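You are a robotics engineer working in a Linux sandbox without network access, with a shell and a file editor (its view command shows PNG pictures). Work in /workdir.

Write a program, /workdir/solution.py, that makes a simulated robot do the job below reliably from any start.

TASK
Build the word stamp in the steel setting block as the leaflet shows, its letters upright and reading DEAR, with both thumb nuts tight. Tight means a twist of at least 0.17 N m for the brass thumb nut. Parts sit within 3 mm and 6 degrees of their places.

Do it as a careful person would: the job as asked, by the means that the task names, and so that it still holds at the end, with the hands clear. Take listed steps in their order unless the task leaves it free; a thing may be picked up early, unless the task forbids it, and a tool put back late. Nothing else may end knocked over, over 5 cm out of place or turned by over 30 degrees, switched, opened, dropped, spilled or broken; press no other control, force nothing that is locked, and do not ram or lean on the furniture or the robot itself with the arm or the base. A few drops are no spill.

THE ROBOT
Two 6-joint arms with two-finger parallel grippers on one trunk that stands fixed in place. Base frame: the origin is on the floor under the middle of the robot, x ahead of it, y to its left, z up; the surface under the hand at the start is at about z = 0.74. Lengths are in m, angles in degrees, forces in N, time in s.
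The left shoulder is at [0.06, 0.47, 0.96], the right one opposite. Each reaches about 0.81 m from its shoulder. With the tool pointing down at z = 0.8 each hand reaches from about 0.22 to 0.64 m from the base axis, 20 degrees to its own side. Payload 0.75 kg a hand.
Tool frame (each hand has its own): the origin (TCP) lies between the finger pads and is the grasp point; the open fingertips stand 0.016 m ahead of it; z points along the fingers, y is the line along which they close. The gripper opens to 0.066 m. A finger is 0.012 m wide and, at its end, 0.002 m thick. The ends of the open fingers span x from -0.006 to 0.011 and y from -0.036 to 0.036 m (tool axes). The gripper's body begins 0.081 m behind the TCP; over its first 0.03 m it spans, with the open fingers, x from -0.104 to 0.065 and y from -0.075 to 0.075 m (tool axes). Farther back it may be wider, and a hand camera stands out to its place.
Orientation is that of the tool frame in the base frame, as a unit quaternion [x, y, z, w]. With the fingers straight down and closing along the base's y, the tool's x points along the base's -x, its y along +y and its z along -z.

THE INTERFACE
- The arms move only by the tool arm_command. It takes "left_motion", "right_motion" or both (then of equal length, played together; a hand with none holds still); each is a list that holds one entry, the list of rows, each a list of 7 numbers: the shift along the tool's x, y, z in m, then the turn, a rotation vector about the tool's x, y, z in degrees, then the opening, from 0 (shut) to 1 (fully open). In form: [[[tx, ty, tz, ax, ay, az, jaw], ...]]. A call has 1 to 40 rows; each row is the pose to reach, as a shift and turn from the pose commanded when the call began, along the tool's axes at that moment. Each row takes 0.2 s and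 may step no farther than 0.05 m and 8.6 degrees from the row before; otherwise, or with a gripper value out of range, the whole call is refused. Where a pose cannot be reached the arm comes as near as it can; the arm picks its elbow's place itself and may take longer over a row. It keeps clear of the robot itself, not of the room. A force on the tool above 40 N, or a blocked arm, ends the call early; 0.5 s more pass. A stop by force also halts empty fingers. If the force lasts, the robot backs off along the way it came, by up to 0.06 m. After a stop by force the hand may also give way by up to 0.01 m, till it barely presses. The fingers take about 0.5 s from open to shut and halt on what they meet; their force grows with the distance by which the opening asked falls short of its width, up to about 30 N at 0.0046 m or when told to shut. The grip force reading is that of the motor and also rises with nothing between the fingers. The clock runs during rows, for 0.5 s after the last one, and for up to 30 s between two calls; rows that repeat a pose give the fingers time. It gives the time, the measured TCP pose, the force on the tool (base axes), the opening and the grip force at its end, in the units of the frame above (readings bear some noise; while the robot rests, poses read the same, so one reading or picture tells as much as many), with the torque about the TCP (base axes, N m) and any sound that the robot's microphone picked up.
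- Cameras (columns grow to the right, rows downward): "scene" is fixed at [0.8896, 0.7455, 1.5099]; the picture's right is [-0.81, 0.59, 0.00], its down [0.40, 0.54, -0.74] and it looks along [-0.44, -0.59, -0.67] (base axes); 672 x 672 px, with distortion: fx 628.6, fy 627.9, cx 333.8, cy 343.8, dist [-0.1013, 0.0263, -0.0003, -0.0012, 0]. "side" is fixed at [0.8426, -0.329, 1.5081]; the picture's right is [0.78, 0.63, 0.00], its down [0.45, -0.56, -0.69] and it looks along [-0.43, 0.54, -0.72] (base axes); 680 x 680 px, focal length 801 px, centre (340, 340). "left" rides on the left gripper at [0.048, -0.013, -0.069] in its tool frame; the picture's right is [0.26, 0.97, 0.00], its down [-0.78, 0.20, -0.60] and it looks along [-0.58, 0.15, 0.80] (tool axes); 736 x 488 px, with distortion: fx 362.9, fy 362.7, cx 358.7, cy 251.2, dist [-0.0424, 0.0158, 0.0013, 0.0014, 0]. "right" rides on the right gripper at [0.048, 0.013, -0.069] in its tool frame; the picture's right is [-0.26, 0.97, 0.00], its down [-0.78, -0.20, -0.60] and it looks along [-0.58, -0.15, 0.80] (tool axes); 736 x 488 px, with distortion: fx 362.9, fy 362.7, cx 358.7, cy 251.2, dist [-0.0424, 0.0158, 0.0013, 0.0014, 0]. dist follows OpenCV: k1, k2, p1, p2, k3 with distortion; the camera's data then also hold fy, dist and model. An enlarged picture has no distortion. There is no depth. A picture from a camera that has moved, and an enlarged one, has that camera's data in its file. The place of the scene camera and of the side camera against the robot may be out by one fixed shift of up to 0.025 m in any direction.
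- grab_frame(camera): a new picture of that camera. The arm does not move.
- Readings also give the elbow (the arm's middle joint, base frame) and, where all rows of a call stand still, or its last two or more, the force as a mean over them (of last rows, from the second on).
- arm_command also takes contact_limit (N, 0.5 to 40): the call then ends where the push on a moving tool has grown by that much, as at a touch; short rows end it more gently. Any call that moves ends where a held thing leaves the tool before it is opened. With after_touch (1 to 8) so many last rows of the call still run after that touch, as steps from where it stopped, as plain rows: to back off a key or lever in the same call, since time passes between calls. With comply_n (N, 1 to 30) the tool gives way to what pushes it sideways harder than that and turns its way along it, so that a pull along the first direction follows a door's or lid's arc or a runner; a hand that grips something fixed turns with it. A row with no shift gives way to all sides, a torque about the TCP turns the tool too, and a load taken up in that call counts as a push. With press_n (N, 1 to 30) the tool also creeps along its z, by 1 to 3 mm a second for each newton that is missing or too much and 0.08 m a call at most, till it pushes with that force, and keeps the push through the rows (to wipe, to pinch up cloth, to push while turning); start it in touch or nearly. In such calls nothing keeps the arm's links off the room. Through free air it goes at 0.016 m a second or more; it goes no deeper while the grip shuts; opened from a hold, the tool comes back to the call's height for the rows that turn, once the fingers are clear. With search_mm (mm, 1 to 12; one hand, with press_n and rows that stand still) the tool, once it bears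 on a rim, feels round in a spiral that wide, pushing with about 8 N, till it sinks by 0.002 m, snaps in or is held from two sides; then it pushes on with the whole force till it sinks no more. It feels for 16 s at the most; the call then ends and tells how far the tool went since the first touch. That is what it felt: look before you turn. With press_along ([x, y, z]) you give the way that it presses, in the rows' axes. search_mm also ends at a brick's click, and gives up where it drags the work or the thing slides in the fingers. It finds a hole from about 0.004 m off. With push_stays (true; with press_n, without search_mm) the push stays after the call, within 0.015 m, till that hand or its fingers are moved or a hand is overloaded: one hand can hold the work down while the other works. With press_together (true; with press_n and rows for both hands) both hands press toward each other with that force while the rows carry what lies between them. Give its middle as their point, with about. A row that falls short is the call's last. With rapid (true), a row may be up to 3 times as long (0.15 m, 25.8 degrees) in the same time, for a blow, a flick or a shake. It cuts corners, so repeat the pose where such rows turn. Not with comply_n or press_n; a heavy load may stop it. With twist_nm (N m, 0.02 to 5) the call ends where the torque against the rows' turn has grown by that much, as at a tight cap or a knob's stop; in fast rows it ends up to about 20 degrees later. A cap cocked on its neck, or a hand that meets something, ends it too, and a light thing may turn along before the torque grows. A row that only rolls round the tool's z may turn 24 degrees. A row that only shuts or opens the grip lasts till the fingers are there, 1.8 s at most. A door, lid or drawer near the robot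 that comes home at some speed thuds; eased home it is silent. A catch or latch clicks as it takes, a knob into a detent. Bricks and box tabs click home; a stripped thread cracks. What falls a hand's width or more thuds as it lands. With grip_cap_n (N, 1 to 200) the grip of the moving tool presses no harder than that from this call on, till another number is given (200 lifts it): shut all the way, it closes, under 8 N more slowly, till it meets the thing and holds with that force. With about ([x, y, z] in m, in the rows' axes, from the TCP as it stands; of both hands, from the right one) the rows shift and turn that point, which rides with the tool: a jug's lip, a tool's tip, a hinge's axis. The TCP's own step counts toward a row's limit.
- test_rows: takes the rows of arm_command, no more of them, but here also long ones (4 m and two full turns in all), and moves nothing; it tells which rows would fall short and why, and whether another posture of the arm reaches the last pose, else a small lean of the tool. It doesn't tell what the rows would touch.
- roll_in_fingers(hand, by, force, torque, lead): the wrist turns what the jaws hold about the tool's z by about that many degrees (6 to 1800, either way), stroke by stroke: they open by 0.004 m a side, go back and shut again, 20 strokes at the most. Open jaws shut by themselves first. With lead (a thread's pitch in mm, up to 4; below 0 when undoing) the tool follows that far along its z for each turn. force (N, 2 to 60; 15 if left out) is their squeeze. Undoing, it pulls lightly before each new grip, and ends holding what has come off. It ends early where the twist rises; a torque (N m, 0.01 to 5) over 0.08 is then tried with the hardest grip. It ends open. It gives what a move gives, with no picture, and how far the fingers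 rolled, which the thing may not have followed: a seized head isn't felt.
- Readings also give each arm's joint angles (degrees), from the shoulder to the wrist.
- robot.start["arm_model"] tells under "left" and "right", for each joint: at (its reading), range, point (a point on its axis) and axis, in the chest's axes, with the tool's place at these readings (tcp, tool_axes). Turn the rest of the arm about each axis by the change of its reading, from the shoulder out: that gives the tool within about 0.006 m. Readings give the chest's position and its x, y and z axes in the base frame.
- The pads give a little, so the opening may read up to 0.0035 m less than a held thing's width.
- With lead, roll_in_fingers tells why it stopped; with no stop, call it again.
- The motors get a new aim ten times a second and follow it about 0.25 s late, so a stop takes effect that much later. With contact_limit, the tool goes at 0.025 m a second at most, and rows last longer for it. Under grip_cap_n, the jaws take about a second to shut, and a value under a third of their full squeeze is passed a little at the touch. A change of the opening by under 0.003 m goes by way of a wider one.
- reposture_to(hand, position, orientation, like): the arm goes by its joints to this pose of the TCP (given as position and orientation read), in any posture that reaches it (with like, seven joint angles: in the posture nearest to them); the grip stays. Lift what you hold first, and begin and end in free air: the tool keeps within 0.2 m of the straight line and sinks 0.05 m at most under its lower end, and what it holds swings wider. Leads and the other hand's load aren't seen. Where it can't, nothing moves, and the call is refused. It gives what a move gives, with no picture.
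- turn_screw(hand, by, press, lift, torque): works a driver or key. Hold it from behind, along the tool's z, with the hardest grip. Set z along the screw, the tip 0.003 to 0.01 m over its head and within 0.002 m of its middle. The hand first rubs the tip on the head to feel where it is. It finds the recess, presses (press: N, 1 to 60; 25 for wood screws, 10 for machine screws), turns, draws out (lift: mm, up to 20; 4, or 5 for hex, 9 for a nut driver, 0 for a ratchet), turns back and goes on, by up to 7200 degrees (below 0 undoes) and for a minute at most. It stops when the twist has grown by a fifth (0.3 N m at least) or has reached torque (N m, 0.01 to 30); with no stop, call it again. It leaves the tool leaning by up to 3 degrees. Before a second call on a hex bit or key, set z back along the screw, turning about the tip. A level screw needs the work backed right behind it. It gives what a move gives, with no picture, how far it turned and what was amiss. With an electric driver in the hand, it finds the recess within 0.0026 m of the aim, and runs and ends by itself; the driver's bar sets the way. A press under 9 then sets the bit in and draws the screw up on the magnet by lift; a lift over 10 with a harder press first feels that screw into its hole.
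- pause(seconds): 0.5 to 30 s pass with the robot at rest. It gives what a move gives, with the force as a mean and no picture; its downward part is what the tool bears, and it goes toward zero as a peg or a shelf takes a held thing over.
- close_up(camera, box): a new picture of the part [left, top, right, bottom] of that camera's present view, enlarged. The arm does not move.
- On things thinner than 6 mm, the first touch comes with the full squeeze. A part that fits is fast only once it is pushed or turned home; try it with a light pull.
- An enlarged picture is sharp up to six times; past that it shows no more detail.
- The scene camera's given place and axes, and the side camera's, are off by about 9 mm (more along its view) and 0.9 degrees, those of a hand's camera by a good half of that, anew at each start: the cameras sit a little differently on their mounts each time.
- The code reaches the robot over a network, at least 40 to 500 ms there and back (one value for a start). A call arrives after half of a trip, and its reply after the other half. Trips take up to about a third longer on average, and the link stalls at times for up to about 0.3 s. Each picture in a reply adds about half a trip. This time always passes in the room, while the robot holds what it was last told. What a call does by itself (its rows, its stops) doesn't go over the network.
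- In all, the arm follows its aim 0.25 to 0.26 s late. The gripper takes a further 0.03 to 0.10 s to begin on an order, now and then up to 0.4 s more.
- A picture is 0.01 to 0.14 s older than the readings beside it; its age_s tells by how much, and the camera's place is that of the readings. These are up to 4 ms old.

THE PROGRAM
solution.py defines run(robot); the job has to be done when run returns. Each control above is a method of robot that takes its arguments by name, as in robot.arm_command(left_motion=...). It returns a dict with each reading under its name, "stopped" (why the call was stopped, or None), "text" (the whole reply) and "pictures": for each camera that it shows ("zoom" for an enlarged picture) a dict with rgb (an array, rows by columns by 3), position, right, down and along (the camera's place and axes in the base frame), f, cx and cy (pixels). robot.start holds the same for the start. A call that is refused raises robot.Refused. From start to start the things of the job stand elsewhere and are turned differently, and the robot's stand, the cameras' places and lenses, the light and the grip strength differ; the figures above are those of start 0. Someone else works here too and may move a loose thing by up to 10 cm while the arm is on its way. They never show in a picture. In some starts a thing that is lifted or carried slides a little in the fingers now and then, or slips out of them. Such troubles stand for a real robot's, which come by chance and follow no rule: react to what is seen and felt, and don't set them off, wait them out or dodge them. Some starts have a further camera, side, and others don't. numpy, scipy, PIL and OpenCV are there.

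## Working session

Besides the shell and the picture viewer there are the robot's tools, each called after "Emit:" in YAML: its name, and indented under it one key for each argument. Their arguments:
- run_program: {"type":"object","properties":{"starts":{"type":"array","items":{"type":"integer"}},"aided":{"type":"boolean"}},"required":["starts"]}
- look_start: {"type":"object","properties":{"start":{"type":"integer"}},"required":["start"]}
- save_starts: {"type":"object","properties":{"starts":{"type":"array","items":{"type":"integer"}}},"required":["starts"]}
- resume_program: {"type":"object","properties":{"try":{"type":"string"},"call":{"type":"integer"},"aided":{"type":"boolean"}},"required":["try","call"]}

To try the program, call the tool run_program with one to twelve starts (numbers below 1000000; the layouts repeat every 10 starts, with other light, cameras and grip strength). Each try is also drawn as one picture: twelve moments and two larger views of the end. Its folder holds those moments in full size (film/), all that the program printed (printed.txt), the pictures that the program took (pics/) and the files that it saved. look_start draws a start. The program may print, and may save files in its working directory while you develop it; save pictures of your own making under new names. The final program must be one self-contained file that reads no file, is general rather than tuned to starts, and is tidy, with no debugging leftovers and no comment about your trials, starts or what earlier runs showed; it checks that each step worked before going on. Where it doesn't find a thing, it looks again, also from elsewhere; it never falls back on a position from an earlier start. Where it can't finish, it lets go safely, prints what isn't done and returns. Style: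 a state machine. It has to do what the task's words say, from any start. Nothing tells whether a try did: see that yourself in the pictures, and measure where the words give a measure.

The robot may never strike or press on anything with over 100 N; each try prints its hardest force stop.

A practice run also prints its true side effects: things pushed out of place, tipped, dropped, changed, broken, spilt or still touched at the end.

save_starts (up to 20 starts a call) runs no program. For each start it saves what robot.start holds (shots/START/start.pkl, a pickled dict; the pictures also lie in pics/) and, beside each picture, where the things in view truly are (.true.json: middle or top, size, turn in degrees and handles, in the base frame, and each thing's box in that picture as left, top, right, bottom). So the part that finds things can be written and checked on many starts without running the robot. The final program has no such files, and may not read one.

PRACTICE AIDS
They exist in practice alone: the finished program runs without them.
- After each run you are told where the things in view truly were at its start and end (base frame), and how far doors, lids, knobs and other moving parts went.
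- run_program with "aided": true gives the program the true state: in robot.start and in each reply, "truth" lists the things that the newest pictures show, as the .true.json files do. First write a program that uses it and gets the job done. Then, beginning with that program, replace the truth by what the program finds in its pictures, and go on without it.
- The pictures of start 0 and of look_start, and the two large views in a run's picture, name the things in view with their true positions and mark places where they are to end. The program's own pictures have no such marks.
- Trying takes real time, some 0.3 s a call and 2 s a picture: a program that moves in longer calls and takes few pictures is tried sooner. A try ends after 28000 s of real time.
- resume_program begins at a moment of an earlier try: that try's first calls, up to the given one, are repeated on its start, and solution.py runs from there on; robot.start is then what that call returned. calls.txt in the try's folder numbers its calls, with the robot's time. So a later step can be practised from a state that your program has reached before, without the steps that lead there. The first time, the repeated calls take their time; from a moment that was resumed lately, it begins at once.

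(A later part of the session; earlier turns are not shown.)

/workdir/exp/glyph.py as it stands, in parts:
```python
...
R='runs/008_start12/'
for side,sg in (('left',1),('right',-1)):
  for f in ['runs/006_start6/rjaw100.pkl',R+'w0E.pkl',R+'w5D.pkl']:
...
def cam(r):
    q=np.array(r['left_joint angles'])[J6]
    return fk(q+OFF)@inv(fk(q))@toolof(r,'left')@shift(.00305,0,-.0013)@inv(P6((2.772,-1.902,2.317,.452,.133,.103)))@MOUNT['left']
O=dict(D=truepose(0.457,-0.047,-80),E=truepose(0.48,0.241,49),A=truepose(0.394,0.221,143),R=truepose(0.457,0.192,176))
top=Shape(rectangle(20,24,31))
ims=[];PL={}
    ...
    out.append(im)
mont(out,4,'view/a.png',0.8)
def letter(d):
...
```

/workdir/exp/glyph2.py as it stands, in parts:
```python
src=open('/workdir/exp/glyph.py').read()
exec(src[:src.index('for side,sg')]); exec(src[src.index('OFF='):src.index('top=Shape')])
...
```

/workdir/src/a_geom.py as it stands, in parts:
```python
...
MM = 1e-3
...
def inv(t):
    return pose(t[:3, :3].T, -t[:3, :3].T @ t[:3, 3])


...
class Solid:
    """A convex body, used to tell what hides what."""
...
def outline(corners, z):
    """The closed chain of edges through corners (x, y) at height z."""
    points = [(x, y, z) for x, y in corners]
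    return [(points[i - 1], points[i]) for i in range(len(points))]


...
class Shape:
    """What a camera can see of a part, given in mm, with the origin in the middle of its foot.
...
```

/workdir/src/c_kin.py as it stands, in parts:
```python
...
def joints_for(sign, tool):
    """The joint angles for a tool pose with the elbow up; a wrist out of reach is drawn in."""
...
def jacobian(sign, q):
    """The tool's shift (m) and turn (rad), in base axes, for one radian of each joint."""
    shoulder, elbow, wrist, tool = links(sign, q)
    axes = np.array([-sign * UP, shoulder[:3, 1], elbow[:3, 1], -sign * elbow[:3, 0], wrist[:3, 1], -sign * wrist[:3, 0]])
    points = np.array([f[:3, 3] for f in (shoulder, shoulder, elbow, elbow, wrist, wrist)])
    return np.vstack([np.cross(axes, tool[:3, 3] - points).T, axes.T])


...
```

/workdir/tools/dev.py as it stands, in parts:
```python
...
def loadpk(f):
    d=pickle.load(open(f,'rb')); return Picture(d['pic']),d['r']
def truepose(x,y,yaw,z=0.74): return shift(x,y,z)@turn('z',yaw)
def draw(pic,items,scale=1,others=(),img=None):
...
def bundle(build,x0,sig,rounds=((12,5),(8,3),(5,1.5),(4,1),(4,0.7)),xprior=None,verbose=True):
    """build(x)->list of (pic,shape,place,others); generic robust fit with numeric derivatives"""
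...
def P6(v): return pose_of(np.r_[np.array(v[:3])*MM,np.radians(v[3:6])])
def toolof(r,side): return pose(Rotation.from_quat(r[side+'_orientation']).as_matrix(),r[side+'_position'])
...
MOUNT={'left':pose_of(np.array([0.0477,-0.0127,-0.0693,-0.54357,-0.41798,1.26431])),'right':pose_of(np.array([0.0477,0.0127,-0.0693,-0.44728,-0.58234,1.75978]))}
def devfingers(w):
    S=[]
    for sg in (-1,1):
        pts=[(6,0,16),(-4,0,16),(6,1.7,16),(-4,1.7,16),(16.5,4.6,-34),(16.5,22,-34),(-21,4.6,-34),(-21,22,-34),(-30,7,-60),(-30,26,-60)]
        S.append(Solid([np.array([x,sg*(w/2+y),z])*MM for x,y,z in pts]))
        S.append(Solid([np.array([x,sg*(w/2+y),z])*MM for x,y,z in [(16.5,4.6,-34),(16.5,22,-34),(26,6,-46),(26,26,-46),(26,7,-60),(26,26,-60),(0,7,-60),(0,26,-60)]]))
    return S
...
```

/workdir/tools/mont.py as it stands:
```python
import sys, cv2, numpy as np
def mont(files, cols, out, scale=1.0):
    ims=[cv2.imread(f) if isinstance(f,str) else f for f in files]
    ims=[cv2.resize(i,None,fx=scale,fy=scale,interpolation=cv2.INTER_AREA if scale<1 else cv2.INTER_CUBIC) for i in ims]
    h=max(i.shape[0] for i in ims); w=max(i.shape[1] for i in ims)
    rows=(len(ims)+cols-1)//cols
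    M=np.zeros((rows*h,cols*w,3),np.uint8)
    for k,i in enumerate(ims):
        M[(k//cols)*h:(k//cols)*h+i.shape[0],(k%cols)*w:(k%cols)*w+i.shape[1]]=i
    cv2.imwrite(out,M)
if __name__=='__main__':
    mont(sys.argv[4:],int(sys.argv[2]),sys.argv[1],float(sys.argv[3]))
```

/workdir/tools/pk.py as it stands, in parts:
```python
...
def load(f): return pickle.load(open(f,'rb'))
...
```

```bash
cd /workdir; cat > exp/m1a.py <<'E'
exec(open('/workdir/tools/dev.py').read())
np.set_printoptions(precision=2)
L=pickle.load(open(sys.argv[1],'rb'))
for l in L:
    l['c']=joints_for(1,l['aim']); l['q']=joints_for(1,l['T']); l['tau']=jacobian(1,l['q']).T@np.r_[l['f'],l['t']]
for i,l in enumerate(L):
    if i<32 or i>115: print('%-6s'%l['tag'],'dq',l['q']-L[i-1]['q'],'e',l['c']-l['q'],'tau',l['tau'], *(('z',l['T'][2,3].round(4),l['f']) if i>115 else ()))
for l in L:
    if l['tag'] in('touch','press'): print(l['text'][:400])
E
python exp/m1a.py runs/009_start13/log.pkl
```

```text
start  dq [  7.32  -6.   -21.08  -0.15  25.84  96.94] e [-0.11 -0.15 -0.18 -0.04 -0.16 -0.1 ] tau [-0.13 -0.81 -0.48 -0.04  0.11  0.03]
big0   dq [ -8.38  -0.54  17.    -0.08 -15.38  52.47] e [-0.41 -1.49 -0.22  0.04  0.15  0.52] tau [ 0.23 -0.28 -2.02 -0.12 -1.05 -0.07]
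pause  dq [-0.   -0.08  0.11 -0.   -0.03 -0.  ] e [-0.41 -1.41 -0.32  0.04  0.18  0.53] tau [ 0.55 -0.16 -1.56  0.09 -0.86 -0.07]
rev    dq [-0.57 -1.9   0.45 -0.45 -0.25  0.82] e [-0.24 -1.71  0.13 -0.21 -0.28  0.41] tau [ 0.13  0.14 -1.54 -0.05 -0.99 -0.05]
small  dq [ 0.03 -0.08  0.11 -0.08 -0.17 -0.09] e [-0.31 -1.68  0.07 -0.17 -0.15  0.55] tau [ 0.58  0.37 -1.42  0.1  -0.98 -0.05]
small  dq [-0.01 -0.03  0.05 -0.   -0.02 -0.01] e [-0.35 -1.7   0.07 -0.22 -0.18  0.61] tau [ 0.45  0.25 -1.19  0.13 -0.8  -0.01]
small  dq [-0.05 -0.06  0.19 -0.37 -0.23  0.38] e [-0.4  -1.73 -0.02  0.05 -0.05  0.33] tau [ 0.49  0.07 -1.7   0.12 -1.03 -0.06]
small  dq [-0.2  -0.13  0.03  0.04 -0.01 -0.06] e [-0.4  -1.81  0.15 -0.19 -0.24  0.59] tau [ 0.25  0.44 -1.12  0.02 -0.87 -0.01]
small  dq [-0.34 -0.61  0.66 -0.46 -0.66  0.55] e [-0.46 -1.59 -0.11 -0.13  0.02  0.44] tau [ 0.58  0.11 -1.82  0.09 -1.14 -0.07]
big1   dq [  8.09   7.1   -7.77   1.37   2.82 -24.39] e [ 0.13 -0.26 -0.96 -0.    0.2  -0.41] tau [-0.3   0.43  1.68 -0.06  1.01  0.07]
rev    dq [ 0.34  2.36  0.11 -0.56 -0.42  0.03] e [ 0.19 -0.42 -0.18 -0.14 -0.09  0.26] tau [-0.04 -0.7   0.26  0.    0.38  0.01]
small  dq [ 0.07  0.01  0.05  0.   -0.06  0.07] e [ 0.16 -0.38 -0.18 -0.19 -0.08  0.24] tau [ 0.02 -0.63  0.02  0.02  0.26 -0.02]
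small  dq [ 0.02  0.07 -0.1  -0.05  0.13  0.05] e [ 0.19 -0.4  -0.03 -0.19 -0.26  0.24] tau [ 0.09 -0.62 -0.14  0.05  0.17 -0.01]
small  dq [ 0.28  0.14 -0.09 -0.45  0.    0.35] e [ 0.01 -0.44  0.16  0.16 -0.36 -0.01] tau [-0.38 -0.25 -0.29 -0.12 -0.11 -0.01]
small  dq [ 0.14  0.09  0.21  0.01 -0.3   0.14] e [ 0.08 -0.33  0.15 -0.05 -0.26  0.06] tau [-0.23 -0.7  -0.54 -0.01  0.02  0.04]
small  dq [ 0.44  0.33  0.57 -0.45 -0.58  0.2 ] e [ 0.04 -0.26 -0.02 -0.   -0.08  0.26] tau [-0.13 -0.32 -0.12  0.05  0.06  0.07]
big0   dq [  2.04  -2.62  -0.92   1.47   2.5  -53.77] e [ 0.04 -1.8  -0.66  0.03 -0.06 -0.3 ] tau [-0.19  0.58 -0.1  -0.07 -0.34 -0.01]
rev    dq [ 0.32 -1.99  0.05 -0.7  -0.49  0.51] e [ 0.12 -2.02  0.19  0.03 -0.27 -0.11] tau [-0.47 -0.33 -1.81 -0.18 -1.03  0.01]
small  dq [ 0.   -0.27  0.31  0.02 -0.21 -0.  ] e [ 0.17 -1.8  -0.07 -0.03 -0.11 -0.05] tau [ 0.03  0.15 -0.97 -0.04 -0.75 -0.  ]
small  dq [ 0.   -0.02 -0.02  0.    0.03 -0.  ] e [ 0.22 -1.84 -0.01 -0.08 -0.19 -0.  ] tau [-0.01  0.22 -1.04  0.02 -0.82  0.02]
small  dq [ 0.   -0.02 -0.02  0.    0.03 -0.  ] e [ 0.32 -1.92  0.11 -0.18 -0.32  0.1 ] tau [-0.21  0.45 -0.96 -0.09 -0.88 -0.01]
small  dq [ 0.35 -0.1   0.13 -0.26 -0.13 -0.01] e [ 0.16 -2.02  0.18 -0.12 -0.39  0.3 ] tau [ 0.16  0.57 -0.54  0.06 -0.68  0.  ]
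small  dq [ 0.38 -0.42  0.27 -0.33 -0.2   0.53] e [ 0.18 -2.    0.31 -0.2  -0.6   0.18] tau [ 0.31  0.64 -0.84  0.16 -0.8   0.02]
big1   dq [-0.91 -2.99 -5.53  1.16 11.21 87.92] e [-0.03 -1.65 -0.68  0.14  0.15  0.2 ] tau [-0.15  0.75 -0.04 -0.13 -0.39 -0.01]
rev    dq [-0.34  0.74 -0.7   0.74  0.63 -0.38] e [-0.09 -0.19 -0.87  0.1   0.22 -0.12] tau [ 0.26  0.42  1.46  0.11  0.83 -0.  ]
small  dq [-0.    0.05 -0.09 -0.    0.05 -0.  ] e [-0.13 -0.18 -0.83  0.15  0.22 -0.16] tau [ 0.02  0.47  1.48 -0.04  0.82 -0.02]
small  dq [-0.    0.03 -0.04 -0.    0.02 -0.  ] e [-0.18 -0.16 -0.84  0.2   0.26 -0.21] tau [0.22 0.34 1.18 0.04 0.65 0.  ]
small  dq [-0.12  0.28 -0.17  0.2   0.15 -0.17] e [-0.16 -0.34 -0.77  0.1   0.21 -0.14] tau [ 0.08  0.41  1.7  -0.02  0.98  0.01]
small  dq [-0.12 -0.03  0.01 -0.01  0.02 -0.12] e [-0.24 -0.11 -0.98  0.31  0.39 -0.22] tau [ 0.05 -0.02  1.04 -0.08  0.71 -0.01]
small  dq [-0.52  0.59 -0.47  0.6   0.55 -0.36] e [-0.12 -0.29 -0.91  0.11  0.23 -0.26] tau [ 0.01  0.08  1.24 -0.07  0.8  -0.01]
big0   dq [  -2.96  -11.8    22.95   -1.42  -13.39 -137.94] e [-0.04 -1.46  0.04  0.03 -0.11 -0.23] tau [ 0.2  -0.   -1.37  0.04 -0.91 -0.01]
pause  dq [ 0.   -0.07  0.1   0.   -0.03  0.  ] e [-0.04 -1.39 -0.06  0.03 -0.08 -0.23] tau [ 0.6   0.33 -1.16  0.2  -0.92 -0.04]
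small  dq [-0.42 -0.34 -0.44 -0.44 -0.43 -0.72] e [-0.11 -1.83 -0.6   0.05 -0.25 -0.07] tau [ 0.27  0.86 -0.39  0.15 -0.53  0.04] z 0.9005 [1.9, -3.1, -2.0]
go     dq [  -0.9    -0.65   -2.79    1.63    8.33 -159.48] e [ 0.15 -1.02 -0.66 -0.07  0.31 -0.31] tau [0.03 0.99 0.83 0.04 0.06 0.02] z 0.9188 [-0.7, 0.6, -2.4]
go     dq [-5.25 -0.99  8.08 -0.04 -6.62 -5.56] e [-0.19 -1.72  0.05 -0.03 -0.16 -0.34] tau [ 0.02 -0.06 -1.78  0.07 -1.11  0.04] z 0.8875 [4.5, -4.3, -0.6]
go     dq [ -0.14   7.33   5.56   0.08 -14.26  -0.2 ] e [-0.05 -0.13 -0.18 -0.12 -0.15 -0.13] tau [-0.27 -0.42 -0.16 -0.08  0.14  0.  ] z 0.8083 [0.4, 0.5, 1.3]
touch  dq [ 0.    6.77  0.67  0.02 -7.56 -0.03] e [-0.05  0.79 -0.11 -0.14 -1.04 -0.11] tau [ 0.28 -0.98 -0.09  0.13  0.16  0.02] z 0.7555 [-1.5, 0.4, 2.7]
still  dq [ 0.   -0.01  0.   -0.    0.01  0.  ] e [-0.05  0.81 -0.11 -0.14 -1.05 -0.11] tau [-0.28 -0.16  0.3  -0.07  0.21  0.01] z 0.7556 [-0.5, 1.3, 0.9]
up     dq [ 0.01 -0.26 -0.14 -0.07  1.43  0.07] e [-0.06 -0.3   0.07 -0.07 -1.15 -0.17] tau [ 0.23  1.22  0.13  0.05 -0.39 -0.03] z 0.7581 [0.6, -1.2, -3.8]
up     dq [-0.03 -2.72  0.06  0.    2.54 -0.03] e [-0.03 -0.22 -0.12 -0.07 -0.93 -0.14] tau [-0.3   0.78 -0.14 -0.11 -0.44  0.  ] z 0.778 [1.6, -0.5, -2.8]
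up     dq [ 0.02 -2.35 -0.37 -0.03  3.18  0.04] e [-0.05 -0.36 -0.12 -0.04 -1.23 -0.18] tau [ 0.1   1.14  0.55  0.05 -0.13  0.02] z 0.7969 [-0.2, -0.2, -3.0]
repost dq [ 0.06 -0.91 -0.14 -0.04  1.74  0.08] e [-0.1  -1.81 -0.61 -0.    0.   -0.26] tau [ 0.29  1.51  0.78  0.13 -0.1  -0.  ] z 0.8043 [-0.5, -0.5, -3.8]
push   dq [-0.05  0.8  -0.12  0.1  -2.4  -0.12] e [-0.05 -0.25  0.13 -0.11 -0.58 -0.15] tau [ 0.16 -1.1  -0.93  0.12 -0.13  0.02] z 0.7987 [0.7, -1.2, 2.4]
push   dq [-0.03  2.57  0.34  0.   -2.91 -0.04] e [-0.03 -0.31  0.16 -0.11 -0.54 -0.11] tau [ 0.28 -1.04 -0.55  0.12  0.06  0.02] z 0.7783 [-0.3, -0.7, 2.6]
push   dq [-0.01  0.42  0.05  0.   -0.47 -0.01] e [-0.02 -0.35  0.15 -0.11 -0.49 -0.1 ] tau [ 0.01 -0.73 -0.54  0.05 -0.02  0.04] z 0.775 [0.5, -0.6, 1.7]
push   dq [ 0.03  0.44 -0.03  0.   -0.42  0.03] e [-0.05 -0.4   0.2  -0.11 -0.49 -0.13] tau [ 0.1  -0.97 -0.74  0.09 -0.08  0.04] z 0.7718 [0.5, -0.9, 2.1]
push   dq [-0.01  0.32  0.11  0.   -0.43 -0.01] e [-0.03 -0.33  0.11 -0.11 -0.48 -0.12] tau [ 0.   -0.79 -0.56  0.03 -0.03  0.01] z 0.769 [0.5, -0.5, 1.8]
push   dq [-0.01  0.47 -0.    0.   -0.47 -0.01] e [-0.03 -0.41  0.14 -0.11 -0.42 -0.11] tau [ 0.04 -0.62 -0.73  0.04 -0.16 -0.01] z 0.7655 [1.1, -1.1, 1.1]
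push   dq [-0.01  0.31  0.02  0.   -0.34 -0.01] e [-0.02 -0.32  0.12 -0.11 -0.5  -0.1 ] tau [ 0.03 -0.89 -0.66  0.02 -0.04  0.02] z 0.7631 [0.6, -0.7, 2.0]
push   dq [-0.01  0.43 -0.05  0.   -0.38 -0.01] e [-0.01 -0.35  0.18 -0.12 -0.53 -0.09] tau [-0.11 -0.47 -0.12 -0.05  0.16 -0.01] z 0.7601 [0.1, 0.3, 1.5]
push   dq [-0.    0.43  0.11  0.   -0.54 -0.  ] e [-0.   -0.38  0.08 -0.12 -0.39 -0.08] tau [ 0.15 -0.53 -0.42  0.11 -0.02  0.04] z 0.7565 [0.2, -0.8, 1.2]
push   dq [ 0.02  0.13  0.04  0.   -0.17  0.02] e [-0.02 -0.1   0.03 -0.12 -0.63 -0.1 ] tau [ 0.27 -3.48 -0.8   0.03  0.72  0.01] z 0.7554 [-2.2, 1.1, 9.9]
push   dq [-0.01  0.01 -0.02 -0.    0.01 -0.01] e [-0.01  0.3   0.04 -0.12 -1.04 -0.09] tau [-0.41 -5.84 -0.85 -0.17  1.48  0.05] z 0.7554 [-3.6, 4.4, 17.3]
push   dq [-0.01 -0.08  0.19  0.02 -0.34 -0.03] e [ 0.    0.79 -0.16 -0.13 -1.09 -0.06] tau [ 0.26 -8.   -0.68  0.03  2.31  0.03] z 0.7553 [-7.3, 5.7, 24.4]
push   dq [-0.01  0.01 -0.02 -0.    0.01 -0.01] e [ 0.01  1.2  -0.17 -0.13 -1.5  -0.06] tau [ 0.08 -9.25 -0.24  0.01  3.04  0.08] z 0.7553 [-9.4, 8.0, 29.1]
push   dq [-0.01  0.01 -0.02 -0.    0.01 -0.01] e [ 0.02  1.61 -0.17 -0.13 -1.9  -0.05] tau [ -0.   -11.31  -0.09  -0.08   3.76   0.06] z 0.7553 [-11.9, 10.6, 35.7]
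push   dq [ 0.09 -0.04 -0.01  0.17  0.05  0.29] e [-0.07  2.06 -0.2  -0.3  -2.33 -0.34] tau [ 0.25 -1.54  0.44  0.05  0.83  0.01] z 0.7556 [-3.0, 1.9, 5.6]
push   dq [ 0.01  0.01 -0.02  0.    0.01  0.01] e [-0.08  2.48 -0.22 -0.3  -2.73 -0.35] tau [-0.25 -1.13  0.9  -0.06  0.93  0.04] z 0.7556 [-3.0, 3.4, 4.9]
press  dq [-0.01  0.02 -0.02 -0.   -0.   -0.01] e [-0.07  2.45 -0.2  -0.3  -2.72 -0.34] tau [ 0.34 -2.25  0.53  0.13  1.04  0.04] z 0.7555 [-4.3, 2.7, 7.8]
still  dq [0. 0. 0. 0. 0. 0.] e [-0.07  2.45 -0.2  -0.3  -2.72 -0.34] tau [ 0.51 -1.9   0.45  0.16  0.88  0.03] z 0.7555 [-4.0, 1.9, 6.6]
up     dq [-0.01 -6.18 -0.47 -0.11  7.91  0.08] e [-0.06  0.7  -0.01 -0.19 -2.41 -0.42] tau [ 0.04  1.06  0.45  0.05 -0.14  0.02] z 0.8032 [0.1, -0.3, -2.8]
clock: 205.1
left_position: [0.3734, 0.1855, 0.7555]
left_orientation: [0.706, 0.708, -0.001, -0.003]
left_ft_force: [-1.5, 0.4, 2.7]
left_wrist_torque: [-0.1, -0.07, 0.02]
left_gripper_width: 0.0
left_gripper_force: 20.6
left_joint angles: [42.2, 34.5, 0.0, 102.2, 0.0, 43.7, -47.7]
left_elbow: [0.2212, 0.3225, 1.1733]
right_position: [0.2795, -0.3003, 1.046]
right_orientation: [0.001, 1.0, -0.005
clock: 232.3
left_position: [0.3728, 0.1853, 0.7555]
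left_orientation: [0.704, 0.71, -0.002, -0.004]
left_ft_force: [-4.3, 2.7, 7.8]
left_mean force: [-4.89, 3.84, 10.2]
left_wrist_torque: [0.04, 0.0, 0.04]
left_gripper_width: 0.0
left_gripper_force: 0.0
left_joint angles: [42.2, 34.5, 0.0, 102.2, 0.3, 43.8, -47.5]
left_elbow: [0.2211, 0.3229, 1.1749]
right_position: [0.2795, -0.3003, 1.046]
right
```

```bash
cd /workdir; cat > exp/m1b.py <<'E'
exec(open('/workdir/tools/dev.py').read())
np.set_printoptions(precision=2)
L=pickle.load(open(sys.argv[1],'rb'))[:118]
c=np.array([joints_for(1,l['aim']) for l in L]); q=np.array([joints_for(1,l['T']) for l in L]); e=(c-q)[1:]; dq=np.diff(q,axis=0); dc=np.diff(c,axis=0); tag=np.array([l['tag'] for l in L[1:]])
for j in range(6):
    s=''
    for t in ('big0','big1','rev','small'):
        for d in (1,-1):
            k=(tag==t)&(dq[:,j]*d>.15)&(dc[:,j]*d>0); s+=' %s%+d %.2f±%.2f'%(t,d,e[k,j].mean(),e[k,j].std())
    print(j,s)
E
python exp/m1b.py runs/009_start13/log.pkl
cat > exp/leaf.py <<'E'
src=open('/workdir/exp/glyph.py').read()
exec(src[:src.index('for side,sg')]); exec(src[src.index('OFF='):src.index('top=Shape')])
def leaf(d):
    yf,yb,yt,zt,hw,zp=d
    L=outline([(-hw,yf),(hw,yf),(hw,yb),(-hw,yb)],zp)+[((s*hw,yf,zp),(s*hw,yt,zt)) for s in(-1,1)]+[((-hw,yt,zt),(hw,yt,zt))]
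    return Shape(L,solids=[Solid([np.array(p)*MM for s in (-1,1) for p in ((s*hw,yf,0),(s*hw,yf+2,0),(s*hw,yt,zt),(s*hw,yt+2,zt))])])
d0=[-96,96,35,265,210,3]; T=truepose(.367,.493,-88)
P=[loadpk(R+n+'.pkl') for n in ('leaf0','leaf1','leaf2','w0_f','w1_f','w2_f')]
b=lambda x:[(p,leaf(x[:6]),inv(cam(r))@T@P6([x[6],0,0,0,0,x[7]]),[(devfingers(66),inv(cam(r))@toolof(r,'left')*0+inv(MOUNT['left'])@P6((2.772,-1.902,2.317,.452,.133,.103)),2*MM)]) for p,r in P]
x,sd=bundle(b,np.r_[d0,0,0],[5,5,20,1,1,2,3,1],rounds=((30,15),(20,8),(12,5),(8,3),(5,1.5))); print(x,sd)
mont([draw(p,[(s,X)],others=o) for p,s,X,o in b(x)],3,'view/a.png',.7)
E
python exp/leaf.py
```

```text
0  big0+1 0.03±0.02 big0-1 -0.13±0.18 big1+1 0.17±0.06 big1-1 -0.10±0.07 rev+1 0.16±0.07 rev-1 -0.10±0.08 small+1 0.09±0.09 small-1 -0.13±0.14
1  big0+1 -0.48±0.00 big0-1 -1.76±0.19 big1+1 -0.44±0.12 big1-1 -1.81±0.12 rev+1 -0.36±0.11 rev-1 -2.10±0.27 small+1 -0.41±0.11 small-1 -1.99±0.24
2  big0+1 -0.11±0.16 big0-1 -0.62±0.18 big1+1 -0.07±0.13 big1-1 -0.80±0.28 rev+1 0.18±0.15 rev-1 -0.69±0.27 small+1 -0.03±0.20 small-1 -0.37±0.66
3  big0+1 0.10±0.17 big0-1 -0.01±0.05 big1+1 0.15±0.09 big1-1 -0.11±0.15 rev+1 0.16±0.07 rev-1 -0.04±0.10 small+1 0.11±0.10 small-1 -0.03±0.12
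4  big0+1 -0.08±0.18 big0-1 0.06±0.12 big1+1 0.14±0.22 big1-1 -0.19±0.13 rev+1 -0.06±0.16 rev-1 -0.23±0.21 small+1 -0.23±0.43 small-1 -0.15±0.20
5  big0+1 0.17±0.22 big0-1 -0.33±0.10 big1+1 0.23±0.10 big1-1 -0.33±0.06 rev+1 0.19±0.18 rev-1 -0.29±0.14 small+1 0.12±0.16 small-1 -0.07±0.14
n 507 inl 0.89 rms 0.41
[-97.716  96.76   54.625 264.971 211.402   3.961  -0.802  -0.424] [0.097 0.078 0.599 1.    0.483 0.123 0.494 0.02 ]
```

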